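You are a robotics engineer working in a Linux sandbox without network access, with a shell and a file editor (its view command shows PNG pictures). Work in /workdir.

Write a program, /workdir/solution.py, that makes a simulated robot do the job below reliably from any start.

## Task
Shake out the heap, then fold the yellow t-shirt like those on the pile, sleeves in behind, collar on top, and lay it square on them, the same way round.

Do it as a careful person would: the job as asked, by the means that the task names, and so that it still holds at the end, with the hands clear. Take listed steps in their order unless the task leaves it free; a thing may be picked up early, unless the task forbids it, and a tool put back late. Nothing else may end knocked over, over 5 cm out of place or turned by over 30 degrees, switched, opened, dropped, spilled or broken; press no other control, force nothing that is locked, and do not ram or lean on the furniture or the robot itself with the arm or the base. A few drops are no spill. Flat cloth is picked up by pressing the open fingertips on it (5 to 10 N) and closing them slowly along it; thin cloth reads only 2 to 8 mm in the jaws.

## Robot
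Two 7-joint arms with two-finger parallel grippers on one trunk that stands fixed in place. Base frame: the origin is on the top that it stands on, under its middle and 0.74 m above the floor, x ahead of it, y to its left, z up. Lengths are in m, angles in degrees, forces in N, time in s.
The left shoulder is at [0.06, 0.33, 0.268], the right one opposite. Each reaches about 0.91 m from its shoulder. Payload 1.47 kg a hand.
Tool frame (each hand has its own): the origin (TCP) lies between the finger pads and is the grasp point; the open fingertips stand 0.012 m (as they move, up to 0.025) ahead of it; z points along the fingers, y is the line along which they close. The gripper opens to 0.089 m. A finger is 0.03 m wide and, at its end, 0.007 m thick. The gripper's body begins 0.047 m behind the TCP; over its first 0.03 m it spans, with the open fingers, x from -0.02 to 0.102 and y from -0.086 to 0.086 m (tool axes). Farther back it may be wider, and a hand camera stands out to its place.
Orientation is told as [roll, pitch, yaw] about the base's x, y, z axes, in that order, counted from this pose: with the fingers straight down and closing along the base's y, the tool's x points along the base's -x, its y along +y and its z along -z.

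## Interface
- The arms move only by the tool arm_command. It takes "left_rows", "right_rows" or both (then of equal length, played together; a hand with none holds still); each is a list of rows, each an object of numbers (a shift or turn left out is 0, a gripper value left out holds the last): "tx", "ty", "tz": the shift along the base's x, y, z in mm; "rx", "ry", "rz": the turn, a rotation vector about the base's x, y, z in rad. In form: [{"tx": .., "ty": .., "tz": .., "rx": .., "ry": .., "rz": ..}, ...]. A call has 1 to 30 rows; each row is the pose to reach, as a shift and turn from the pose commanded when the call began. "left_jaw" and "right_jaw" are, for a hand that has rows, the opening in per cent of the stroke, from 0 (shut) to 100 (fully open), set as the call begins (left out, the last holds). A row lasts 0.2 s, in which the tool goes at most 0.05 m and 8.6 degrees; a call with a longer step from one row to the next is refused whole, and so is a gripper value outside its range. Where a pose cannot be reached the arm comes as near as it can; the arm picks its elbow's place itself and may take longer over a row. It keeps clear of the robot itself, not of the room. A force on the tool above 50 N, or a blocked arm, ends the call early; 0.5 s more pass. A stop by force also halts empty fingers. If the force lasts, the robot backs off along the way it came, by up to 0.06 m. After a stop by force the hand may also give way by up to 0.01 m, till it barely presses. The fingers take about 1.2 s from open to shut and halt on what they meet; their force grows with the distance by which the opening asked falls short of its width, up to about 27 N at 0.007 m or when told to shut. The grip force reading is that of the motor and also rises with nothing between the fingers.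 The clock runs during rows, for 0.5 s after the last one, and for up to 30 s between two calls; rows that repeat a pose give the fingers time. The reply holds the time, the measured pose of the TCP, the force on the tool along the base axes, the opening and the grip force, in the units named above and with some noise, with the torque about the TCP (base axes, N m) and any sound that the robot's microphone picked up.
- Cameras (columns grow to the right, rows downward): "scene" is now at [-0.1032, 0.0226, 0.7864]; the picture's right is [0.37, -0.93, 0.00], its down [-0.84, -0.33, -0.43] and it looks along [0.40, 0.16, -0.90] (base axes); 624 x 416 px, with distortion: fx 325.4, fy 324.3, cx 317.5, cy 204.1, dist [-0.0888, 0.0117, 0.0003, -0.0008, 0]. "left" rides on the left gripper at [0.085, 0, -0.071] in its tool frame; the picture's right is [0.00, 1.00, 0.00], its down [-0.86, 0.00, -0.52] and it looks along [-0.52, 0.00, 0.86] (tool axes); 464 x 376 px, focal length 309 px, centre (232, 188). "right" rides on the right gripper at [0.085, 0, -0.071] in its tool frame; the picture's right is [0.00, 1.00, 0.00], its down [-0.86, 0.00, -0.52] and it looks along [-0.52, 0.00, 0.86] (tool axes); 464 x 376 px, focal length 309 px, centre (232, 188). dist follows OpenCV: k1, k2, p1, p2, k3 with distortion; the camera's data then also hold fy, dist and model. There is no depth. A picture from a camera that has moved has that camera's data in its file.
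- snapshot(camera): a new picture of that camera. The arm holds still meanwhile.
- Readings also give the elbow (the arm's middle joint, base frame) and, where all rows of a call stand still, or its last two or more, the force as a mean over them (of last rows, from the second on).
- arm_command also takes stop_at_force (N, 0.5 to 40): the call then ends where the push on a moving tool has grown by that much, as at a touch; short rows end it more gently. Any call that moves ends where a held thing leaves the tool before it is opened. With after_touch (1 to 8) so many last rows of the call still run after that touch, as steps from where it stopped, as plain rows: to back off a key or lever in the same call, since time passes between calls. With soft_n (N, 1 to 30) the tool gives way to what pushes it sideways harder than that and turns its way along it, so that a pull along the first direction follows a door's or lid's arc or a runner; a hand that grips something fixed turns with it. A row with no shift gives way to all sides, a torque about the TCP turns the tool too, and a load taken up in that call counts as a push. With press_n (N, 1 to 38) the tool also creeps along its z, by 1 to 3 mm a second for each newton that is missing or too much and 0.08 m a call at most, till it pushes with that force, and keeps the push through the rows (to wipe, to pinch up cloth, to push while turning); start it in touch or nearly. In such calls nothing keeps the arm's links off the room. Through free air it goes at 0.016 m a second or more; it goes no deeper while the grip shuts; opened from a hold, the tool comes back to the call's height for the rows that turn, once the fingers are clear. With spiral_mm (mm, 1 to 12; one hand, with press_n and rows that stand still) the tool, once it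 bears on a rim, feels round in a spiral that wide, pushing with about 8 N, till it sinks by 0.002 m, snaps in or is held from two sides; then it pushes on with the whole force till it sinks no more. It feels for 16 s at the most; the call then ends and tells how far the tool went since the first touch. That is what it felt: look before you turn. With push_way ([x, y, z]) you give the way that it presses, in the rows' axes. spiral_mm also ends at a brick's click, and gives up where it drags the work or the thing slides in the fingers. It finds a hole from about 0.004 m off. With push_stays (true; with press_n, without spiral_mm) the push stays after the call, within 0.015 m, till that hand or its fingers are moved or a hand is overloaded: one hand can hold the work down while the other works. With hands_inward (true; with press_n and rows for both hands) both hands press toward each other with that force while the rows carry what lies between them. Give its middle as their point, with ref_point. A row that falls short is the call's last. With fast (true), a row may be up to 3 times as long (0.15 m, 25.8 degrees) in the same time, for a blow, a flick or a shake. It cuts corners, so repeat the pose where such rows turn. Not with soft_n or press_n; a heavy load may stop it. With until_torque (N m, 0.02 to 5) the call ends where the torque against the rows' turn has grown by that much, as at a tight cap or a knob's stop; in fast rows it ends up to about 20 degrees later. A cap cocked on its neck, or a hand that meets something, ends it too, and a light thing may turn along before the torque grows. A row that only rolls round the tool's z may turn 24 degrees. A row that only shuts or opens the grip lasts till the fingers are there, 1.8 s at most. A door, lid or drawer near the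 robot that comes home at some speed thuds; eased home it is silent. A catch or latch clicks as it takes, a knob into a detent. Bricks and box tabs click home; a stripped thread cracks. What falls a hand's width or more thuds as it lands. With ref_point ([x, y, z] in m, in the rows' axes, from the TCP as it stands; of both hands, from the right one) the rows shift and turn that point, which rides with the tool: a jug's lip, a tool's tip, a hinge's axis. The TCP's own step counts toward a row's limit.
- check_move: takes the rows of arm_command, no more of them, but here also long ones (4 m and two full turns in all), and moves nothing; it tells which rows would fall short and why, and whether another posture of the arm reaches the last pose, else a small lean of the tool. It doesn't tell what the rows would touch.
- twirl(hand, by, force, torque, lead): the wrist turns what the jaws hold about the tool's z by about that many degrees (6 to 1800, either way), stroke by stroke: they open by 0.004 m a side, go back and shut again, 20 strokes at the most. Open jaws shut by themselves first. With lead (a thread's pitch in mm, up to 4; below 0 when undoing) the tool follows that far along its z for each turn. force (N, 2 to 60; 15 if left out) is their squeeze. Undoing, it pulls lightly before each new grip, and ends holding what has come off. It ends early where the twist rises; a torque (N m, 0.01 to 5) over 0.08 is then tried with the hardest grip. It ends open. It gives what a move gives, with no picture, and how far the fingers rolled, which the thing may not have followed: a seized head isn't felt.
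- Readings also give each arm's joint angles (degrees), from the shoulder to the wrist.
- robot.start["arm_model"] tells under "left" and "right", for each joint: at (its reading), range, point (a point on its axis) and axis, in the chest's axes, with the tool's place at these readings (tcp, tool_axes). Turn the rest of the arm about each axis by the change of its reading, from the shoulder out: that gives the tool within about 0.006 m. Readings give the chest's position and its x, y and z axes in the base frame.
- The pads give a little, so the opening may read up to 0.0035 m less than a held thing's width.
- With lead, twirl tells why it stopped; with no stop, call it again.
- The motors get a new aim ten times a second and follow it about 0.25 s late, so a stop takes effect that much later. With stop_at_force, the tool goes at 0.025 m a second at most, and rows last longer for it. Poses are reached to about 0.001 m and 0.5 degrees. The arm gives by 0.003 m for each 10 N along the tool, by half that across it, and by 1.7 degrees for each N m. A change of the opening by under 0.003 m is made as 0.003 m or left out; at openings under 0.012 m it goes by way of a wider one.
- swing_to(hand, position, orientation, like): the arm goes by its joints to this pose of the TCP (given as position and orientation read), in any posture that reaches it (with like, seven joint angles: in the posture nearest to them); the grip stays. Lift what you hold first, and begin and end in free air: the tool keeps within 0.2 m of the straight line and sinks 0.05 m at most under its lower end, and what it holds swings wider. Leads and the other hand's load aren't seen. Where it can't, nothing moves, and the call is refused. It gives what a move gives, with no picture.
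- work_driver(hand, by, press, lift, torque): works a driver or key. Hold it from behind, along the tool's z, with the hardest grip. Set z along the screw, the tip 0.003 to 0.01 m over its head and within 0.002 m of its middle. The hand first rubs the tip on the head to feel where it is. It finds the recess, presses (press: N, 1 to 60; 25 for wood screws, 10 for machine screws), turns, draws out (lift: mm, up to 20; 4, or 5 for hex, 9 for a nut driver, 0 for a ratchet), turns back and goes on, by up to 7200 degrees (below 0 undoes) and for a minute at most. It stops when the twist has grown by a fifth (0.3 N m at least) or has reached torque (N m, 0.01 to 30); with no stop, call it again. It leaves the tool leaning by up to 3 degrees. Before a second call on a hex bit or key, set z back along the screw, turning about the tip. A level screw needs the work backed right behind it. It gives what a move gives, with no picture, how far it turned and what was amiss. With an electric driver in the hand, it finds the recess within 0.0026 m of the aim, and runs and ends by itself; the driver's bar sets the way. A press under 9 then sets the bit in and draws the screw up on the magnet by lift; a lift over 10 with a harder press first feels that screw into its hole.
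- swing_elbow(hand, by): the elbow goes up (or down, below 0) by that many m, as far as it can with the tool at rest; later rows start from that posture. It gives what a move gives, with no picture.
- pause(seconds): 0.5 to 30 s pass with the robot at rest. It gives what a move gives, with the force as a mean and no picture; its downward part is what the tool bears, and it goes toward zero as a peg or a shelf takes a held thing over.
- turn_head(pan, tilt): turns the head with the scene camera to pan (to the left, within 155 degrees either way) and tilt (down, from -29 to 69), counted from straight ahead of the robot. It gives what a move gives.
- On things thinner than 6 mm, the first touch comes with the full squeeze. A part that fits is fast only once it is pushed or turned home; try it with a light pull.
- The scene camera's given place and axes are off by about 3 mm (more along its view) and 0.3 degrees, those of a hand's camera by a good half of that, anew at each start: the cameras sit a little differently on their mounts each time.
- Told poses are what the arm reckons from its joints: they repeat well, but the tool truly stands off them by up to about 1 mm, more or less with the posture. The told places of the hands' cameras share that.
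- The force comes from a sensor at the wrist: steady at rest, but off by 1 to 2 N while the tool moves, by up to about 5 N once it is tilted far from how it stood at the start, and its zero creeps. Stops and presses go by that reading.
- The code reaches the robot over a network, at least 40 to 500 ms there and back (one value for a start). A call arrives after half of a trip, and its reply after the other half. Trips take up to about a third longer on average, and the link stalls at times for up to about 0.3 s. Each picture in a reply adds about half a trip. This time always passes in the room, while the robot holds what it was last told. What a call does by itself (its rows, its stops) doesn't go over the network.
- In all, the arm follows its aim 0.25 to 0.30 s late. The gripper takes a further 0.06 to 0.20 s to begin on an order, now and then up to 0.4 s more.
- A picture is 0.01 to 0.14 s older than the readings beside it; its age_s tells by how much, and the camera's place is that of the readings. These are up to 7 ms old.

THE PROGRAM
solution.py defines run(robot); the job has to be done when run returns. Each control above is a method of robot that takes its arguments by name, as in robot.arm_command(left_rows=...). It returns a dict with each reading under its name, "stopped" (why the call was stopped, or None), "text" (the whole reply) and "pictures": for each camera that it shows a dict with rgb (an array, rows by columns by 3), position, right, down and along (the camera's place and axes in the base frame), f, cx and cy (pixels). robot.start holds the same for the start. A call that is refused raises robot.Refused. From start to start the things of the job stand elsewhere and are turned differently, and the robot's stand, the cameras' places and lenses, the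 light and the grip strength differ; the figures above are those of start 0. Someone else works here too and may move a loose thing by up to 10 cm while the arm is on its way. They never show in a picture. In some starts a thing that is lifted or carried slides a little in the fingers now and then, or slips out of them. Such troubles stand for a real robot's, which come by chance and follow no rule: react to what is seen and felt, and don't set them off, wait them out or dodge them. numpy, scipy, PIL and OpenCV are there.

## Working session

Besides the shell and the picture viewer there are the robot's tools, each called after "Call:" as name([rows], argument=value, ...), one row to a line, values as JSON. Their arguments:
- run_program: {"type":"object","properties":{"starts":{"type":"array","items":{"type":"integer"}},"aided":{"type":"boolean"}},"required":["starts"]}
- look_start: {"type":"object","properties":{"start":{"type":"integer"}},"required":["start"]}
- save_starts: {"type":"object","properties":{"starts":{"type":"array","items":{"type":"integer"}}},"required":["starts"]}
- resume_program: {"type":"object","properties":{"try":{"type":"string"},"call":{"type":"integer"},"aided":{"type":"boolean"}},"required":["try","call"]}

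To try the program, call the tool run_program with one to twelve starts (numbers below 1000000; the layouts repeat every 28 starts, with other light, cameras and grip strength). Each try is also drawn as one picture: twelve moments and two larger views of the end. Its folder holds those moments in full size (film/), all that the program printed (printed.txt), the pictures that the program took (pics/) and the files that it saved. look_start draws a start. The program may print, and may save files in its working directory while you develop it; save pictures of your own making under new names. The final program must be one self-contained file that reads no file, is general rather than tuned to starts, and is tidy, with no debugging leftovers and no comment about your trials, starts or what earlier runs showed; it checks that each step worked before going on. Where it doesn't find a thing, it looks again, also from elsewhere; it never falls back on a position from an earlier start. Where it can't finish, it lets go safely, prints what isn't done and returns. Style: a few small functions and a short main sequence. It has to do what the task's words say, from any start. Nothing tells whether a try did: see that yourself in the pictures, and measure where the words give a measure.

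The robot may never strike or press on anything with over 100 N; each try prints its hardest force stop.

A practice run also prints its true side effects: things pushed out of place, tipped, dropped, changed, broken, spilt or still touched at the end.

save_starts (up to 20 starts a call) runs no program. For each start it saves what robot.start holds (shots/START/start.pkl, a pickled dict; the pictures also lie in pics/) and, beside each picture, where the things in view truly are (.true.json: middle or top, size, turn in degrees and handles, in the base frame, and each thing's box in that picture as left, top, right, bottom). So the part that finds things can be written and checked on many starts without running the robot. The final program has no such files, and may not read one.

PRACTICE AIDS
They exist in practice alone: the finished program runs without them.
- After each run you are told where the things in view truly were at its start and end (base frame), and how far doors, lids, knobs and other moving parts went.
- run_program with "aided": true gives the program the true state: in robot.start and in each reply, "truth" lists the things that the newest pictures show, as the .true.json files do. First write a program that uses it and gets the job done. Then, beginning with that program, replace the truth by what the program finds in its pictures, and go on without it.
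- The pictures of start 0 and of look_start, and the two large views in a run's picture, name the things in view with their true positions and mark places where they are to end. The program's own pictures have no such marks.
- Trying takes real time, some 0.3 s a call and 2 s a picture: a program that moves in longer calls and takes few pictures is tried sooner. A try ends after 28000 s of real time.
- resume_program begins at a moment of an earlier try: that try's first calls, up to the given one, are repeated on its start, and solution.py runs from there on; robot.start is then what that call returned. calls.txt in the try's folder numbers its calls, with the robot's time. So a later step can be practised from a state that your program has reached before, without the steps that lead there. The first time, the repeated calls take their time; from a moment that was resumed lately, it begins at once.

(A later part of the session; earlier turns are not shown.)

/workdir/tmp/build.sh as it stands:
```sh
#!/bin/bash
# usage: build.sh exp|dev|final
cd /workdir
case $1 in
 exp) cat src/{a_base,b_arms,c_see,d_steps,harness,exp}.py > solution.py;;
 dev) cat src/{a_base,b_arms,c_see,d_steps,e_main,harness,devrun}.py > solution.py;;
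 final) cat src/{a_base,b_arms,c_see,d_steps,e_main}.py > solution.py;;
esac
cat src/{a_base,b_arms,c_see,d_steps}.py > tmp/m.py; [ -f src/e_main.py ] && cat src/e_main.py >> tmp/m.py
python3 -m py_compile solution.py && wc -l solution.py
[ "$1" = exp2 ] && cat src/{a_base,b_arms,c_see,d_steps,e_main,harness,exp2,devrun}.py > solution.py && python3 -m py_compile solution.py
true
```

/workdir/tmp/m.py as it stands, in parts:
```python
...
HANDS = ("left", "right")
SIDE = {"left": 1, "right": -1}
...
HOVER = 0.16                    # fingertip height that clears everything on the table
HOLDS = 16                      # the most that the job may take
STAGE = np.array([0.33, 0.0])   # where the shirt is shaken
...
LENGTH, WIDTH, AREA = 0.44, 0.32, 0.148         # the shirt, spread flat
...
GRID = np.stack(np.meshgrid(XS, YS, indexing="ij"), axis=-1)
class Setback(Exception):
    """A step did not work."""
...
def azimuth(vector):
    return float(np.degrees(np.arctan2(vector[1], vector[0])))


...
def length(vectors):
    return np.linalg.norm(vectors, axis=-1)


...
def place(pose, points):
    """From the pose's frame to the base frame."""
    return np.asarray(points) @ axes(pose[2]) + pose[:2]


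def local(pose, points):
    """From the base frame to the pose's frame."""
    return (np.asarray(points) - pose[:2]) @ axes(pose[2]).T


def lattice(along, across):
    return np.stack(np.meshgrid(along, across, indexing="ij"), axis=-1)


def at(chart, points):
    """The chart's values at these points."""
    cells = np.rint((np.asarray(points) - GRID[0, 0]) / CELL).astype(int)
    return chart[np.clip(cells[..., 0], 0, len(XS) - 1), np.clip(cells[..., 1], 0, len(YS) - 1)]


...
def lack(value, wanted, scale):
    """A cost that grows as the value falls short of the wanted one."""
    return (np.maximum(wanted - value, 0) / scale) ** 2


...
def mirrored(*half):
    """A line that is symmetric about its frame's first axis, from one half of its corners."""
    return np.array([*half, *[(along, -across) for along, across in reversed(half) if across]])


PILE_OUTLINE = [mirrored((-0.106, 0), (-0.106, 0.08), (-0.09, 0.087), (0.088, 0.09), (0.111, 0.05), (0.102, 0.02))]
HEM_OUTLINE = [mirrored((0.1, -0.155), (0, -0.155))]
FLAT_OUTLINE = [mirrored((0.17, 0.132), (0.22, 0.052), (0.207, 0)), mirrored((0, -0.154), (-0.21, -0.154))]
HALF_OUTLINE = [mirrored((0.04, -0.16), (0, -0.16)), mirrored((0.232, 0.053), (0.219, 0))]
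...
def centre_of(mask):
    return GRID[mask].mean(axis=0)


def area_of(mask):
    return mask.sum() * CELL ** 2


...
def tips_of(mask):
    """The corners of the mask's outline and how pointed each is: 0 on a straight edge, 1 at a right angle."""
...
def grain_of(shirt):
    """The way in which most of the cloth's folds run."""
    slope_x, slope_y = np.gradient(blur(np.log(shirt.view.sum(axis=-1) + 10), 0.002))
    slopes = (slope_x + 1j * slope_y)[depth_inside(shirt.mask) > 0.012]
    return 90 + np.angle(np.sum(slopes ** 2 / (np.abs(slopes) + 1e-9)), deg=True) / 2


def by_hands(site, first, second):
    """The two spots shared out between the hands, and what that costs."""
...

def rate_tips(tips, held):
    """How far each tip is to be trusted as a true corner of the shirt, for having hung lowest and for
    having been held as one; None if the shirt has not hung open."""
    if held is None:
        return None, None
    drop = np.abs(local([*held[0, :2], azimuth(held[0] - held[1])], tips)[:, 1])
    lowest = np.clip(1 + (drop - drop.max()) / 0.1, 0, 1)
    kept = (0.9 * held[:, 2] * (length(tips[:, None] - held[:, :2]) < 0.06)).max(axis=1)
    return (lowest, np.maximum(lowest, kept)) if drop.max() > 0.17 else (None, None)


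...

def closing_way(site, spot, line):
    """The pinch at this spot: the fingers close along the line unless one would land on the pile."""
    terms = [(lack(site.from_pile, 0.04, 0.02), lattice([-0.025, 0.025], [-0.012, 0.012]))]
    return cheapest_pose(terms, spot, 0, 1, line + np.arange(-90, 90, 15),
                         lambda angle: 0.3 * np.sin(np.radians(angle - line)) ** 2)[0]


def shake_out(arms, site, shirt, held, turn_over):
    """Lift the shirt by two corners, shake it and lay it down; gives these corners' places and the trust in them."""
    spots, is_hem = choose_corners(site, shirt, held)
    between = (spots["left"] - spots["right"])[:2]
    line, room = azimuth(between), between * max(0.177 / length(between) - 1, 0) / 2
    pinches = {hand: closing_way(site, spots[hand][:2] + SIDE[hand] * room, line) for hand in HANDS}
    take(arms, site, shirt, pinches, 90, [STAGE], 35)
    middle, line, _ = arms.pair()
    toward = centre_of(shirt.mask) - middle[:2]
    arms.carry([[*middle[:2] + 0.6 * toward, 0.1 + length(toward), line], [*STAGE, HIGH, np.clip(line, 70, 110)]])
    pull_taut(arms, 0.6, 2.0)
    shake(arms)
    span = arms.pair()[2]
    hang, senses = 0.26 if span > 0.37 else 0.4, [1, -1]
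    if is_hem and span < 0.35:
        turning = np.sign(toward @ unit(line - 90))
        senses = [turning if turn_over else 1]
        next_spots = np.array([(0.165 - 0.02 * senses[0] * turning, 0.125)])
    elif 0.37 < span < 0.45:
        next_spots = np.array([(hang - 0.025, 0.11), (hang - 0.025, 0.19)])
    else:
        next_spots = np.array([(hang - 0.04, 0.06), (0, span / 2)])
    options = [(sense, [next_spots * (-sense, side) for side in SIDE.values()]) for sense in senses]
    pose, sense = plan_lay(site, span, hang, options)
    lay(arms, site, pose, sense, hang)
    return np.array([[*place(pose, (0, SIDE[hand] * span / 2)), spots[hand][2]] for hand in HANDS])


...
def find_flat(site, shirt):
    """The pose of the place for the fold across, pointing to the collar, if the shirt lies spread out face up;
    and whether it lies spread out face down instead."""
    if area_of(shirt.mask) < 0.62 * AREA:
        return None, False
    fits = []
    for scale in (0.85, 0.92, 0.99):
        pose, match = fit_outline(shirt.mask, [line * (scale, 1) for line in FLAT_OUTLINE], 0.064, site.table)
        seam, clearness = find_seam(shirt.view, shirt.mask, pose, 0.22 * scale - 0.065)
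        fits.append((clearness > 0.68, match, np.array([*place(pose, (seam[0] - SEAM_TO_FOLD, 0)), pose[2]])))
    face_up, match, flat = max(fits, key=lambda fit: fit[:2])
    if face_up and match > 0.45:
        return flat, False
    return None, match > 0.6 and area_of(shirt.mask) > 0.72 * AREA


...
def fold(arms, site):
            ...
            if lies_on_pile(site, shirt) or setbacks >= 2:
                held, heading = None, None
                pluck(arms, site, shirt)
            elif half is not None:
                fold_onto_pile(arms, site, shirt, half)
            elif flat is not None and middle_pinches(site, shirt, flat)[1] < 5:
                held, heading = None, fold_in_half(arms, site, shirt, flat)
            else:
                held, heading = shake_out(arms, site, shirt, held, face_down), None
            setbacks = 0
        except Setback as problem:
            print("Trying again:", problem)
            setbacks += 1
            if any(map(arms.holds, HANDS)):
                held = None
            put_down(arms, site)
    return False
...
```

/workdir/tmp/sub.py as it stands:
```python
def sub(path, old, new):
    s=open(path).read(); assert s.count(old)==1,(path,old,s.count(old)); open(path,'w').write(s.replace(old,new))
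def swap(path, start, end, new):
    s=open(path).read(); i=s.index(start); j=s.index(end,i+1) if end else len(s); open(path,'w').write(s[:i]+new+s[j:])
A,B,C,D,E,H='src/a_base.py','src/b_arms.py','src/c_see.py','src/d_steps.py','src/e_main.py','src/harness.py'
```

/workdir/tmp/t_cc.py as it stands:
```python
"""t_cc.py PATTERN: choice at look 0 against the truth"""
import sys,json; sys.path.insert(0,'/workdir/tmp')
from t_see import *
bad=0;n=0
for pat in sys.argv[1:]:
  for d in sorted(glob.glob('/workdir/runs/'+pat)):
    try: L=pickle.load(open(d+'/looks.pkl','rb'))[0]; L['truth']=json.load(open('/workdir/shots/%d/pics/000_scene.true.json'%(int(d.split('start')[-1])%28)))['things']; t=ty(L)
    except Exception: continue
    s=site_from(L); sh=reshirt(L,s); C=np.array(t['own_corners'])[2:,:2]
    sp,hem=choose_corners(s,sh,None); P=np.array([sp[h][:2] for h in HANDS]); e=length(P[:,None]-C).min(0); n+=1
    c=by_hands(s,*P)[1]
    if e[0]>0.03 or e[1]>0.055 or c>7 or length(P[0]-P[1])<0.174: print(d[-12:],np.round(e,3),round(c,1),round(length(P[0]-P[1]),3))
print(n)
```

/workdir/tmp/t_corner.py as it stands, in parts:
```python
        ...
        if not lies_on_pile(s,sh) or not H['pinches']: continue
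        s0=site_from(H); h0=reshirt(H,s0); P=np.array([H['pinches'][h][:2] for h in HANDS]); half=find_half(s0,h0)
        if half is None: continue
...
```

```bash
cd /workdir && cat > /tmp/e.py <<'E'
exec(open('tmp/sub.py').read())
swap(D,"def rate_tips(","def closing_way(",'''def hem_likeness(mask, first, second):
    """How well the cloth from these two tips inward fills a strip as wide as the hem, from 0 to 1."""
    span = length(first - second)
    edge = np.array([*(first + second) / 2, azimuth(first - second) + 90])
    points = lattice(np.arange(-0.035, 0.16, 0.01), np.arange(-0.07, span + 0.07, 0.01) - span / 2)
    strip = (points[..., 0] > 0) & (np.abs(points[..., 1]) < span / 2)
    cloth = at(mask, place(edge, points * (np.sign(local(edge, centre_of(mask))[0]), 1)))
    return (cloth & strip).sum() / (cloth | strip).sum() - 2 * max(abs(span - 0.3) - 0.03, 0)


def choose_corners(site, shirt, held, spread):
    """A spot at a corner for each hand, and whether these look like the hem's. Of a heap the pointed ends
    of its folds are taken. Once the shirt has hung open, the tips that hung lowest are true corners."""
    tips, sharpness = tips_of(shirt.mask)
    drop = np.zeros(len(tips)) if held is None else np.abs(local([*held[0], azimuth(held[0] - held[1])], tips)[:, 1])
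    kept = np.zeros(len(tips), bool) if held is None else length(tips[:, None] - held).min(axis=1) < 0.07
    trust = np.maximum(1 + (drop - drop.max()) / 0.1, 0.4 * kept)
    grain, options = grain_of(shirt), []
    for pair in map(list, combinations(range(len(tips)), 2)):
        between = np.subtract(*tips[pair])
        spots, cost = by_hands(site, *(centre_of(shirt.mask & (length(GRID - tip) < 0.028)) for tip in tips[pair]))
        if spread or drop.max() > 0.17:
            hem = hem_likeness(shirt.mask, *tips[pair])
            merit = (5 * max(hem, 0.5) + 0.5 * sharpness[pair].clip(max=1).sum() - 2 * abs(length(between) - WIDTH)
                     + (0 if spread else 1.5 * trust[pair].sum() - 9 * kept[pair].all()) - lack(-cost, -2, 2))
        else:
            hem, askew = 0, np.sin(np.radians(azimuth(between) - grain)) ** 12
            merit = (length(between) / WIDTH) ** 3 + 3 * sharpness[pair].clip(max=0.67).sum() - askew - lack(-cost, -9, 3)
        if length(between) > 0.19:
            options.append((merit, spots, hem > 0.75))
    if not options:
        raise Setback("no two corners lie far enough apart")
    return max(options, key=lambda option: option[0])[1:]


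''')
sub(D,'''def shake_out(arms, site, shirt, held, turn_over):
    """Lift the shirt by two corners, shake it and lay it down; gives these corners' places and the trust in them."""
    spots, is_hem = choose_corners(site, shirt, held)
    between = (spots["left"] - spots["right"])[:2]''','''def shake_out(arms, site, shirt, held, spread, turn_over):
    """Lift the shirt by two corners, shake it and lay it down; gives where these corners now lie."""
    spots, is_hem = choose_corners(site, shirt, held, spread)
    between = spots["left"] - spots["right"]''')
sub(D,"spots[hand][:2] + SIDE[hand] * room","spots[hand] + SIDE[hand] * room")
sub(D,"return np.array([[*place(pose, (0, SIDE[hand] * span / 2)), spots[hand][2]] for hand in HANDS])","return place(pose, [(0, span / 2), (0, -span / 2)])")
sub(D,"return None, match > 0.6 and area_of(shirt.mask) > 0.72 * AREA","return None, match > 0.68 and area_of(shirt.mask) > 0.72 * AREA")
sub(E,"shake_out(arms, site, shirt, held, face_down)","shake_out(arms, site, shirt, held, face_down or flat is not None, face_down)")
sub(C,"HEM_OUTLINE = [mirrored((0.1, -0.155), (0, -0.155))]\n","")
sub(A,"HOLDS = 16 ","HOLDS = 24 ")
E
python3 /tmp/e.py; bash tmp/build.sh dev; sed -i 's/choose_corners(s,sh,None)/choose_corners(s,sh,None,False)/' tmp/t_cc.py; python3 tmp/t_cc.py '01[689]*' '02*'; sed -i 's/half=find_half(s0,h0)/half=max((find_half(s0,h0,azimuth(P[0]-P[1])+k) for k in (0,180)),key=lambda h:h is not None)/' tmp/t_corner.py; python3 tmp/t_corner.py '025*'; grep MODE runs/025*/log.txt | sed 's/.log.txt.*MODE//'; grep -B3 -A3 SETBACK runs/025_start252/log.txt | cut -c1-420; grep -B5 SETBACK runs/025_start255/log.txt | cut -c1-250
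```

```text
1013 solution.py
77
025_start252 side 1.0 far len 0.187 near 0.085 far edge [-0.1   -0.093 -0.088 -0.087] near edge [0.096 0.097 0.1   0.099] ends [-0.112  0.117] [-0.103  0.115]
025_start260 side -1.0 far len 0.254 near 0.079 far edge [-0.09  -0.095 -0.096 -0.089] near edge [0.094 0.09  0.091 0.091] ends [-0.109  0.112] [-0.118  0.11 ]
025_start262 side 1.0 far len 0.261 near 0.074 far edge [-0.091 -0.101 -0.103 -0.101] near edge [0.088 0.087 0.09  0.094] ends [-0.106  0.114] [-0.118  0.118]
025_start265 side 1.0 far len 0.250 near 0.070 far edge [-0.095 -0.098 -0.095 -0.093] near edge [0.096 0.095 0.097 0.095] ends [-0.098  0.11 ] [-0.1    0.109]
025_start266 side 1.0 far len 0.250 near 0.079 far edge [-0.1   -0.1   -0.098 -0.096] near edge [0.086 0.09  0.093 0.096] ends [-0.104  0.115] [-0.098  0.116]
025_start277 side 1.0 far len 0.259 near 0.096 far edge [-0.084 -0.084 -0.084 -0.082] near edge [0.089 0.091 0.093 0.094] ends [-0.106  0.111] [-0.118  0.114]
runs/025_start252 same
runs/025_start260 shake
runs/025_start262 pull
runs/025_start265 pull
runs/025_start266 shake
runs/025_start277 pull
[120 260 r1181] plan_lay -> [[0.39, 0.14, 60.0], 1]
[122 270 r1243] before let_go l [0.253, 0.202, 0.07, 59.943, 0.0, 0.0] gap=0.0036 F=[0.2, -0.1, -0.6] q=[-3, -48, 45, 171, 40, 55, 64] | r [0.512, 0.052, 0.07, 60.142, 0.0, 0.0] gap=0.0044 F=[-1.4, 0.9, -0.1] q=[175, -50, -120, 93, -47, 66, 8] |
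[126 276 r1271]   TEXT arm_command ['right hand out of reach, approached as far as the arm can: row 1 (row 1: joint 1 at its end (1 is at the shoulder); short by 0.024 m and 0.0 degrees)']
[126 276 r1271] SETBACK ('a move of the arms fell short',) ['lay:620', 'g:974', 'let_go:596', 'withdraw:602', 'move:230', 'play:212']
[132 290 r1283] LOOK 5 area 0.71 pile [0.454, 0.173, 139.5] {'top_z': 0.076, 'lies_open': 0.7} [('red', [0.452, 0.178], 139), ('blue', [0.446, 0.191], 136), ('bamb', [0.449, 0.185], 138)]
[132 290 r1283] fit_outline -> [[0.343, 0.053, 328.5], 0.463]
[132 290 r1283] find_seam -> [[0.134, -0.031], 0.73]
[243 523 r1974] find_flat -> [None, False]
[246 527 r1979] fit_outline -> [[0.463, 0.333, 199.5], 0.898]
[246 527 r1979] find_seam -> [[0.046, 0.001], 1.0]
[246 527 r1979] find_seam -> [[0.044, 0.032], 0.442]
[246 527 r1979] TAKE {'left': [0.311, 0.097, 50.0], 'right': [0.444, -0.014, 50.0]} 19.5
[246 527 r1979] SETBACK ('the hands cannot get to the cloth',) ['run:933', 'fold:911', 'fold_onto_pile:866', 'take:1009', 'take:563', 'hover_over:541']
```

View /workdir/tmp/a.png

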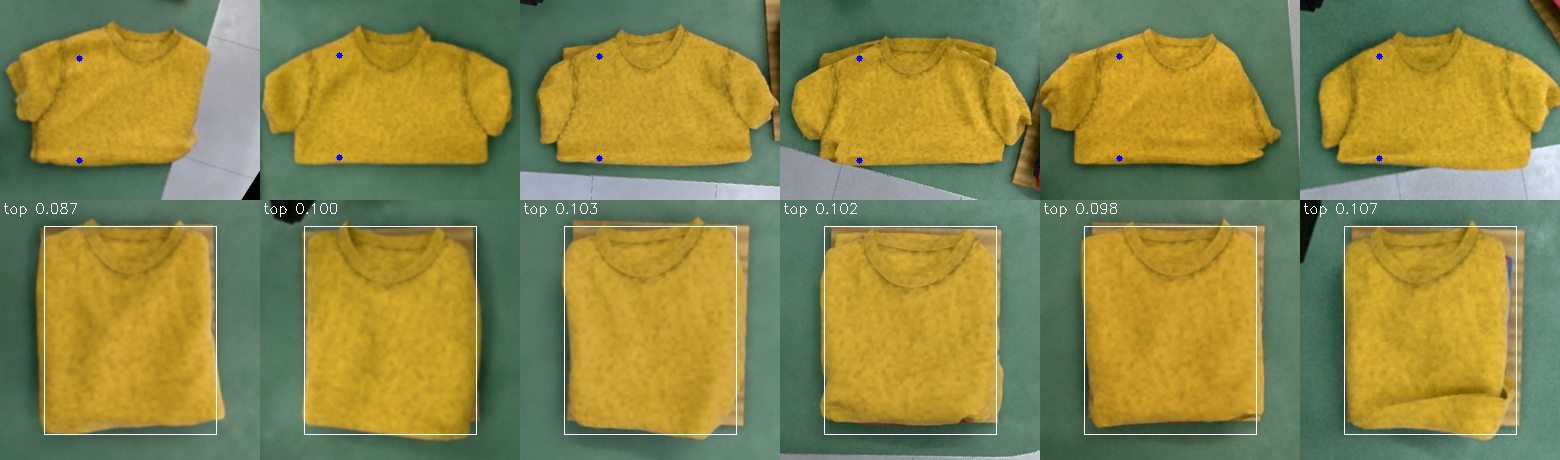

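```bash
cd /workdir && ls && wc -l src/*.py && cat tmp/build.sh && cat src/a_base.py src/b_arms.py
```

```text
__pycache__
pics
runs
shots
solution.py
src
src_v1
src_v2
src_v3
start0
tmp
  112 src/a_base.py
  172 src/b_arms.py
  210 src/c_see.py
  391 src/d_steps.py
    9 src/devrun.py
   46 src/e_main.py
   42 src/exp.py
   26 src/exp2.py
   73 src/harness.py
   16 src/res.py
 1097 total
#!/bin/bash
# usage: build.sh exp|dev|final
cd /workdir
case $1 in
 exp) cat src/{a_base,b_arms,c_see,d_steps,harness,exp}.py > solution.py;;
 dev) cat src/{a_base,b_arms,c_see,d_steps,e_main,harness,devrun}.py > solution.py;;
 final) cat src/{a_base,b_arms,c_see,d_steps,e_main}.py > solution.py;;
esac
cat src/{a_base,b_arms,c_see,d_steps}.py > tmp/m.py; [ -f src/e_main.py ] && cat src/e_main.py >> tmp/m.py
python3 -m py_compile solution.py && wc -l solution.py
[ "$1" = exp2 ] && cat src/{a_base,b_arms,c_see,d_steps,e_main,harness,exp2,devrun}.py > solution.py && python3 -m py_compile solution.py
true
"""Shake out a t-shirt, fold it like those on the pile and lay it square on them.

Every step is one two-handed hold: pinch the cloth at two spots, let it hang, lay it down.
Held by its corners the shirt is spread face up; held across its middle it falls in half;
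held along one side crease that side drops behind, and the other side is turned under as the
shirt is laid on the pile.

Lengths are in m and angles in degrees. A pose on the table is (x, y, angle); points given
in a pose's frame are (along, across). A chart is an array over GRID, seen from above.
"""
from collections import namedtuple
from contextlib import suppress
from itertools import combinations, product

import cv2
import numpy as np
from scipy.spatial.transform import Rotation

HANDS = ("left", "right")
SIDE = {"left": 1, "right": -1}
SHOULDER = {hand: np.array([0.06, 0.33 * SIDE[hand], 0.268]) for hand in HANDS}
TIP = 0.024                     # fingertips ahead of the TCP
CAMERA = np.array([0.085, 0, -0.071 - TIP])     # hand camera from the fingertips, tool axes
CAMERA_TILT = 31
HOVER = 0.16                    # fingertip height that clears everything on the table
HOLDS = 24                      # the most that the job may take
STAGE = np.array([0.33, 0.0])   # where the shirt is shaken
HIGH = 0.5                      # fingertip height at which the shirt hangs clear of the pile

LENGTH, WIDTH, AREA = 0.44, 0.32, 0.148         # the shirt, spread flat
PILE_LENGTH, PILE_WIDTH, PILE_TOP = 0.229, 0.189, 0.05
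SEAM_TO_FOLD = 0.16             # from the bottom of the collar's seam to the fold across
CREASE = 0.087                  # from the shirt's middle to a side crease

CELL = 0.002
XS, YS = np.arange(-0.2, 0.95, CELL), np.arange(-0.65, 0.75, CELL)
GRID = np.stack(np.meshgrid(XS, YS, indexing="ij"), axis=-1)


class Setback(Exception):
    """A step did not work."""


# ---------------------------------------------------------------- geometry

def unit(angle):
    return np.array([np.cos(np.radians(angle)), np.sin(np.radians(angle))])


def azimuth(vector):
    return float(np.degrees(np.arctan2(vector[1], vector[0])))


def wrap(angle):
    return (angle + 180) % 360 - 180


def length(vectors):
    return np.linalg.norm(vectors, axis=-1)


def axes(angle):
    return np.array([unit(angle), unit(angle + 90)])


def place(pose, points):
    """From the pose's frame to the base frame."""
    return np.asarray(points) @ axes(pose[2]) + pose[:2]


def local(pose, points):
    """From the base frame to the pose's frame."""
    return (np.asarray(points) - pose[:2]) @ axes(pose[2]).T


def lattice(along, across):
    return np.stack(np.meshgrid(along, across, indexing="ij"), axis=-1)


def at(chart, points):
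    """The chart's values at these points."""
    cells = np.rint((np.asarray(points) - GRID[0, 0]) / CELL).astype(int)
    return chart[np.clip(cells[..., 0], 0, len(XS) - 1), np.clip(cells[..., 1], 0, len(YS) - 1)]


def blur(chart, sigma):
    return cv2.GaussianBlur(chart.astype(np.float32), (0, 0), sigma / CELL)


def depth_inside(mask):
    """Distance from the mask's border, negative outside."""
    inner, outer = (cv2.distanceTransform(m.astype(np.uint8), cv2.DIST_L2, 5) for m in (mask, ~mask))
    return (inner - outer) * CELL


def lack(value, wanted, scale):
    """A cost that grows as the value falls short of the wanted one."""
    return (np.maximum(wanted - value, 0) / scale) ** 2


def cheapest_pose(terms, centre, radius, step, angles, angle_cost=lambda angle: 0):
    """The pose with the least cost, and that cost; each term is (chart, points), taken as a mean."""
    shifts = np.arange(-radius, radius + step / 2, step)
    origins = lattice(shifts, shifts).reshape(-1, 1, 2) + centre
    best, least = None, np.inf
    for angle in angles:
        cost = angle_cost(angle) + sum(at(chart, origins + np.reshape(points, (-1, 2)) @ axes(angle)).mean(axis=1)
                                       for chart, points in terms)
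        if cost.min() < least:
            best, least = np.array([*origins[cost.argmin(), 0], angle]), float(cost.min())
    return best, least


# ---------------------------------------------------------------- moving

def wrist_span(hand, tip, lean):
    """How far from the shoulder the wrist has to be for this fingertip place and lean."""
    tilt = np.radians(length(lean))
    pointing = np.array([*unit(azimuth(lean)) * np.sin(tilt), -np.cos(tilt)])
    arm = tip - (TIP + 0.247) * pointing - SHOULDER[hand]
    along = arm @ pointing
    return np.hypot(along, length(arm - along * pointing) - 0.076)


def reachable_lean(hand, tip, lean):
    """The wished lean, changed as far as a very near or very far place demands."""
    radial = (tip - SHOULDER[hand])[:2]
    outward = radial / length(radial)
    most_outward = np.interp(length(radial), (0.1, 0.23, 0.3, 0.4), (-39, 0, 35, 90))
    lean = lean - outward * max(0, lean @ outward - most_outward)
    for share in np.linspace(0, 1, 101):
        changed = lean + (85 * outward - lean) * share
        if wrist_span(hand, tip, changed) <= 0.615:
            break
    return changed


def lean_rotation(lean):
    return Rotation.from_rotvec([lean[1], -lean[0], 0], degrees=True)


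def tool_rotation(turn, lean):
    return lean_rotation(lean) * Rotation.from_euler("xz", [180, turn], degrees=True)


def tool_pose(hand, way):
    rotation = tool_rotation(way[3], reachable_lean(hand, way[:3], way[4:]))
    return way[:3] - rotation.apply([0, 0, TIP]), rotation


def wrist_turn(hand, point, turn):
    """How far the camera's side is turned from pointing away from the arm's foot."""
    return wrap(turn - azimuth(point[:2] - SHOULDER[hand][:2]))


class Arms:
    """Moves the hands along way points: fingertip x, y, z, the side that the hand's camera
    is on (an azimuth), and the lean of the fingers toward x and y."""

    TOLD_ZERO = Rotation.from_euler("y", 180, degrees=True)

    def __init__(self, robot):
        self.robot, self.reading, self.pose, self.way = robot, robot.start, {}, {}
        self.sync(HANDS)

    def sync(self, hands):
        """Go on from where the hands truly are."""
        for hand in hands:
            position = np.array(self.reading[hand + "_position"], float)
            rotation = Rotation.from_euler("xyz", self.reading[hand + "_orientation"], degrees=True) * self.TOLD_ZERO
            pointing = rotation.apply([0, 0, 1])
            lean = unit(azimuth(pointing)) * np.degrees(np.arccos(np.clip(-pointing[2], -1, 1)))
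            turn = azimuth((lean_rotation(lean).inv() * rotation).apply([1, 0, 0]))
            self.pose[hand] = position, rotation
            self.way[hand] = np.array([*position + TIP * pointing, turn, *lean])

    def holds(self, hand):
        return 0.001 < self.reading[hand + "_finger_gap"] < 0.03

    def pair(self):
        """The middle between the fingertips, the azimuth from right to left, and their distance."""
        left, right = (self.way[hand][:3] for hand in HANDS)
        return (left + right) / 2, 90 + wrap(azimuth(left - right) - 90), length((left - right)[:2])

    def rows(self, hand, ways):
        position, rotation = self.pose[hand]
        poses = [tool_pose(hand, np.array(way, float)) for way in ways]
        steps = [[*(p - position) * 1000, *(r * rotation.inv()).as_rotvec()] for p, r in poses]
        return [dict(zip(("tx", "ty", "tz", "rx", "ry", "rz"), map(float, step))) for step in steps]

    def can_reach(self, hand, way):
        return "fall short" not in self.robot.check_move(**{hand + "_rows": self.rows(hand, [way])})["text"]

    def play(self, ways, jaw=None, **options):
        """One row for each way point."""
        for first in range(0, len(next(iter(ways.values()))), 30):
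            call = dict(options)
            for hand, points in ways.items():
                call[hand + "_rows"] = self.rows(hand, points[first:first + 30])
                if jaw is not None:
                    call[hand + "_jaw"] = jaw
                self.way[hand] = np.array(points[first:first + 30][-1])
                self.pose[hand] = tool_pose(hand, self.way[hand])
            with suppress(self.robot.Refused):
                self.reading = self.robot.arm_command(**call)
            missed = max(length(self.reading[hand + "_position"] - self.pose[hand][0]) for hand in ways)
            if missed > 0.003 or self.reading["stopped"]:
                self.sync(ways)
            if "press_n" in options or ("stop_at_force" in options and self.reading["stopped"]):
                return
            if missed > 0.025 or self.reading["stopped"]:
                raise Setback("a move of the arms fell short")

    def move(self, paths, step=0.042, **options):
        """Straight from way point to way point, the hands in step; what a point leaves out is kept."""
        rows, last = {hand: [] for hand in paths}, {hand: self.way[hand] for hand in paths}
        shares = np.linspace(0, 1, 31)
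        for points in zip(*(np.atleast_2d(path) for path in paths.values())):
            goal = {hand: np.array([*point, *last[hand][len(point):]]) for hand, point in zip(paths, points)}
            effort = np.full(30, 1e-6)
            for hand in paths:
                poses = [tool_pose(hand, last[hand] + (goal[hand] - last[hand]) * share) for share in shares]
                effort = np.maximum(effort, [max(length(p - q) / step, np.degrees((r * s.inv()).magnitude()) / 6.5)
                                             for (p, r), (q, s) in zip(poses, poses[1:])])
            total = np.r_[0, np.cumsum(effort)]
            for share in np.interp(np.linspace(0, total[-1], int(np.ceil(total[-1])) + 1)[1:], total, shares):
                for hand in paths:
                    rows[hand].append(last[hand] + (goal[hand] - last[hand]) * share)
            last = goal
        self.play(rows, **options)

    def shift(self, hands, by, **options):
        self.move({hand: self.way[hand][:3] + by for hand in hands}, **options)

    def stay(self, hands, rows, **options):
        self.play({hand: [self.way[hand]] * rows for hand in hands}, **options)

    def carry(self, path, **options):
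        """Both hands as a pair through (x, y, z, azimuth of their line, span, rise toward the left hand);
        they lean where that keeps the wrists apart."""
        middle, start_line, span = self.pair()
        paths, last = {hand: [] for hand in HANDS}, np.array([*middle, start_line, span, 0])
        for goal in path:
            goal = np.array([*goal, *last[len(goal):]])
            for x, y, z, line, span, rise in np.linspace(last, goal, int(abs(goal[3] - last[3]) / 15) + 2)[1:]:
                leftward = unit(azimuth((x, y)) + 90)
                apart = max(0.185 - span, 0) * unit(line) + max(0.05 - span * unit(line) @ leftward, 0) * leftward
                for hand, side in SIDE.items():
                    tip = np.array([x, y, z]) + side * np.array([*span * unit(line), rise]) / 2
                    paths[hand].append([*tip, self.way[hand][3] + line - start_line, *-side * 130 * apart])
            last = goal
        self.move(paths, **options)

    def swing(self, hand, way):
        """Take an empty hand through free air to the way point, elbow up; False if there is no way."""
        position, rotation = tool_pose(hand, np.array(way, float))
        bearing = azimuth(position - SHOULDER[hand])
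        like = [-SIDE[hand] * bearing, 0, 0, 100, 0, 80, SIDE[hand] * wrist_turn(hand, position, way[3])]
        orientation = (rotation * self.TOLD_ZERO).as_euler("xyz", degrees=True)
        try:
            self.reading = self.robot.swing_to(hand=hand, position=position.tolist(),
                                               orientation=orientation.tolist(), like=list(map(float, like)))
        except self.robot.Refused:
            return False
        self.sync([hand])
        return length(self.pose[hand][0] - position) < 0.01

    def raise_elbows(self):
        """Near its own foot an arm lets its elbow sink sideways; bring it back up."""
        for hand in HANDS:
            if abs(self.reading[hand + "_joint angles"][2]) > 25:
                with suppress(self.robot.Refused):
                    self.reading = self.robot.swing_elbow(hand=hand, by=0.2)

    def park(self, hands=HANDS):
        """Out of the scene camera's view of the table, with open fingers."""
        for hand in [*hands, hands[0]]:
            rest = np.array([0.18, 0.68 * SIDE[hand], 0.3])
            if length(self.way[hand][:3] - rest) > 0.02:
                self.swing(hand, [*rest, 70 * SIDE[hand], 0, 0])

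    def picture(self, camera):
        return self.robot.snapshot(camera=camera)["pictures"][camera]
```

```bash
cd /workdir && cat src/c_see.py
```

```text
# ---------------------------------------------------------------- seeing

def mirrored(*half):
    """A line that is symmetric about its frame's first axis, from one half of its corners."""
    return np.array([*half, *[(along, -across) for along, across in reversed(half) if across]])


PILE_OUTLINE = [mirrored((-0.106, 0), (-0.106, 0.08), (-0.09, 0.087), (0.088, 0.09), (0.111, 0.05), (0.102, 0.02))]
FLAT_OUTLINE = [mirrored((0.17, 0.132), (0.22, 0.052), (0.207, 0)), mirrored((0, -0.154), (-0.21, -0.154))]
HALF_OUTLINE = [mirrored((0.04, -0.16), (0, -0.16)), mirrored((0.232, 0.053), (0.219, 0))]

Shirt = namedtuple("Shirt", "mask view picture")


def from_above(picture, heights):
    """The picture's colours on a surface of these heights, as a chart; black where it doesn't show it."""
    rays = np.dstack([GRID, np.broadcast_to(heights, GRID.shape[:2])]) - picture["position"]
    ahead = np.maximum(rays @ picture["along"], 1e-3)
    x, y = rays @ picture["right"] / ahead, rays @ picture["down"] / ahead
    k1, k2, p1, p2, k3 = picture.get("dist", np.zeros(5))
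    r = np.minimum(x * x + y * y, 3)
    radial = 1 + k1 * r + k2 * r ** 2 + k3 * r ** 3
    column = picture["cx"] + picture["f"] * (x * radial + 2 * p1 * x * y + p2 * (r + 2 * x * x))
    row = picture["cy"] + picture.get("fy", picture["f"]) * (y * radial + p1 * (r + 2 * y * y) + 2 * p2 * x * y)
    return cv2.remap(picture["rgb"].astype(np.float32), column.astype(np.float32), row.astype(np.float32),
                     cv2.INTER_LINEAR)


def tidy(mask):
    """Without specks, thin strips and cracks."""
    mask = mask.astype(np.uint8)
    for operation, size in ((cv2.MORPH_OPEN, 7), (cv2.MORPH_CLOSE, 7)):
        mask = cv2.morphologyEx(mask, operation, cv2.getStructuringElement(cv2.MORPH_ELLIPSE, (size, size)))
    return mask > 0


def contour_of(mask):
    """The outer border of the mask's largest piece, as cells."""
    contours = cv2.findContours(mask.astype(np.uint8), cv2.RETR_EXTERNAL, cv2.CHAIN_APPROX_NONE)[0]
    return max(contours, key=cv2.contourArea) if contours else np.zeros((1, 1, 2), np.int32)


def filled(contour):
    return cv2.fillPoly(np.zeros(GRID.shape[:2], np.uint8), [contour], 1) > 0


def centre_of(mask):
    return GRID[mask].mean(axis=0)


def area_of(mask):
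    return mask.sum() * CELL ** 2


def extent(mask, pose, axis, middle, half_width):
    """From where to where the mask reaches along one axis of the pose, within a band of the other."""
    points = local(pose, GRID[mask])
    band = points[np.abs(points[:, 1 - axis] - middle) < half_width, axis]
    return np.array([band.min(), band.max()] if len(band) else [0.0, 0.0])


def is_green(view):
    red, green, blue = np.moveaxis(view, -1, 0)
    return tidy((green > 1.12 * red) & (green > 1.05 * blue) & (green > 30))


def is_red(view):
    red, green, blue = np.moveaxis(view, -1, 0)
    return tidy((green < 0.6 * red) & (green - blue < 0.3 * (red - blue)) & (blue < 0.65 * red) & (red > 60))


def is_yellow(view, site):
    """The shirt's colour. The board under the pile is redder than the cloth, and paler at the same brightness."""
    red, green, blue = (blur(channel, 0.0015) + 1 for channel in np.moveaxis(view, -1, 0))
    hue = (green - blue) / np.maximum(red - blue, 1)
    rough = (site.from_edge > -0.02) & (blue < 0.68 * red) & (hue > 0.55) & (hue < 1.05) & (red > 30)
    core = depth_inside(rough) > 0.015
    if not core.any():
        return core
    vivid = red / np.median(red[core]) - 1.8 * (blue / red - np.median((blue / red)[core]))
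    like_cloth = (hue > np.percentile(hue[core], 30) - 0.055) & (vivid > 0.56)
    sure = tidy(rough & (like_cloth | (np.abs(site.from_pile) > 0.032)))
    return tidy(sure | rough & (depth_inside(depth_inside(sure) > -0.025) > 0.025))


def is_hidden(view):
    """Outside the picture or behind the black fingers."""
    return depth_inside(tidy(view.max(axis=-1) < 42)) > -0.006


def fit_outline(mask, lines, radius, known=True, angles=range(0, 360, 5)):
    """The pose at which the mask's border best follows the lines (drawn clockwise), and the share that does."""
    inner, outer = [], []
    for line in lines:
        for start, end in zip(line, line[1:]):
            inward = unit(azimuth(end - start) - 90)
            for point in np.linspace(start, end, int(length(end - start) / 0.015) + 3)[1:-1]:
                inner += [point + inward * gap for gap in (0.004, 0.012, 0.025)]
                outer += [point - inward * gap for gap in (0.004, 0.012, 0.025)]
    chart = blur(np.where(known, mask - 0.5, 0), 0.003)
    terms = [(-chart, inner), (chart, outer)]
    pose, _ = cheapest_pose(terms, centre_of(mask), radius, 0.008, angles)
    pose, cost = cheapest_pose(terms, pose[:2], 0.008, 0.001, pose[2] + np.arange(-4, 4.1, 0.5))
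    return pose, -cost


def find_seam(view, mask, pose, along):
    """The bottom of the dark seam round the front of the neck, near this point of the pose, and how clear it is."""
    brightness = np.log(view.sum(axis=-1) + 10)
    dark = np.clip((blur(brightness, 0.005) - blur(brightness, 0.0012)) / 0.03, -1, 1) * (depth_inside(mask) > 0.005)
    turns = np.radians(np.linspace(-70, 70, 29))
    seam, cost = min((cheapest_pose([(-dark, np.c_[depth * (1 - np.cos(turns)), width * np.sin(turns)])],
                                    place(pose, (along, 0)), 0.036, 0.0015, pose[2] + np.arange(-16, 17, 4))
                      for depth, width in ((0.063, 0.057), (0.052, 0.06), (0.07, 0.05))), key=lambda fit: fit[1])
    return local(pose, seam[:2]), -cost


def close_picture(arms, spot, height):
    """A hand camera's picture from straight above the spot, or None if no hand gets there."""
    for hand in sorted(HANDS, key=lambda hand: abs(length(spot - SHOULDER[hand][:2]) - 0.45)):
        for turn in azimuth(spot - SHOULDER[hand][:2]) + np.array([0, -40, 40]):
            lean = unit(turn) * CAMERA_TILT
            tip = np.array([*spot - unit(turn) * 0.07 * height, height]) - tool_rotation(turn, lean).apply(CAMERA)
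            if length(reachable_lean(hand, tip, lean) - lean) < 8 and arms.swing(hand, [*tip, turn, *lean]):
                if arms.reading[hand + "_finger_gap"] < 0.085:
                    arms.stay([hand], 1, jaw=100)
                picture = arms.picture(hand)
                arms.park([hand])
                return picture
    return None


class Site:
    """The table and the pile, and what it costs to lay cloth, hold a hand or pinch at each place."""

    def __init__(self, arms):
        self.arms = arms
        arms.park()
        for pan, tilt in ((10, 64), (35, 55), (-25, 55)):
            arms.robot.turn_head(pan=pan, tilt=tilt)
            scene = arms.picture("scene")
            self.table = filled(cv2.convexHull(contour_of(is_green(from_above(scene, 0)))))
            self.pile = self.pile_in(scene)
            if self.pile is not None:
                self.measure_pile()
                return
        raise Setback("the pile was not found")

    def pile_in(self, picture):
        """The pose of the pile's top shirt, pointing to its collar, if the picture shows it."""
        view = from_above(picture, PILE_TOP - 0.005)
        red = filled(contour_of(is_red(view) & self.table))
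        if area_of(red) < 0.03:
            return None
        pose, match = fit_outline(red, PILE_OUTLINE, 0.024)
        turned = np.array([*place(pose, (0.005, 0)), pose[2] + 180])
        return max(pose, turned, key=lambda pose: find_seam(view, red, pose, 0.045)[1]) if match > 0.7 else None

    def measure_pile(self):
        """Fix the pile's pose from a close picture."""
        picture = close_picture(self.arms, self.pile[:2], 0.42)
        exact = self.pile_in(picture) if picture else None
        if exact is not None:
            self.pile = exact
        self.draw_charts()

    def draw_charts(self):
        on_pile = (np.abs(local(self.pile, GRID)) < (PILE_LENGTH / 2, PILE_WIDTH / 2)).all(axis=-1)
        self.from_pile, self.from_edge = -depth_inside(on_pile), depth_inside(self.table)
        self.drape = PILE_TOP * np.clip(1 - self.from_pile / 0.04, 0, 1)
        self.floor = 0.01 + (PILE_TOP + 0.01) * np.clip(1 - (self.from_pile - 0.035) / 0.03, 0, 1)
        from_post = length(GRID - (0.01, 0))
        from_foot = {hand: length(GRID - SHOULDER[hand][:2]) for hand in HANDS}
        on_robot = (from_post < 0.075) | (np.minimum(*from_foot.values()) < 0.085)
        overhang = 1.5 * ~self.table + lack(self.from_edge, 0, 0.06)
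        self.cloth_cost = blur(overhang + 2.0 * (self.from_pile < 0.02) + 8.0 * on_robot, 0.01)
        ground = np.minimum(lack(self.from_pile, 0.1, 0.04), 4) + np.minimum(lack(self.from_edge, 0.05, 0.028), 6)
        self.hand_cost, self.pinch_cost = {}, {}
        for hand, other in zip(HANDS, reversed(HANDS)):
            far = lack(-from_foot[hand], -0.55, 0.3)
            self.hand_cost[hand] = (lack(from_foot[hand], 0.2, 0.05) + lack(from_foot[other], 0.23, 0.05)
                                    + lack(from_post, 0.16, 0.05) + lack(GRID[..., 0], 0.08, 0.05) + far)
            self.pinch_cost[hand] = (lack(from_foot[hand], 0.25, 0.04) + lack(from_foot[other], 0.28, 0.06)
                                     + lack(from_post, 0.18, 0.05) + 2 * far + ground)

    def look(self):
        """The shirt as it lies now. Also follows the pile, should it have been moved."""
        self.arms.park()
        picture = self.arms.picture("scene")
        pile = self.pile_in(picture)
        if pile is not None and length(pile[:2] - self.pile[:2]) > 0.025:
            self.pile = pile
            self.measure_pile()
        view = from_above(picture, self.drape + 0.005)
        self.bare = depth_inside(is_green(from_above(picture, 0))) > 0.006
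        mask = filled(contour_of(is_yellow(view, self)))
        if area_of(mask) < 0.005:
            raise Setback("the shirt is not to be seen on the table")
        close = close_picture(self.arms, centre_of(mask), 0.45 if area_of(mask) < 0.06 else 0.54)
        if close:
            picture, view = close, from_above(close, self.drape + 0.005)
            mask = filled(contour_of(tidy(is_yellow(view, self) | is_hidden(view) & mask)))
        return Shirt(mask, view, picture)

    def check_unmoved(self):
        """No cloth may lie where the last look showed the bare table."""
        view = from_above(self.arms.picture("scene"), 0)
        if area_of((is_yellow(view, self) | is_red(view)) & self.bare) > 0.001:
            raise Setback("something was moved")
```

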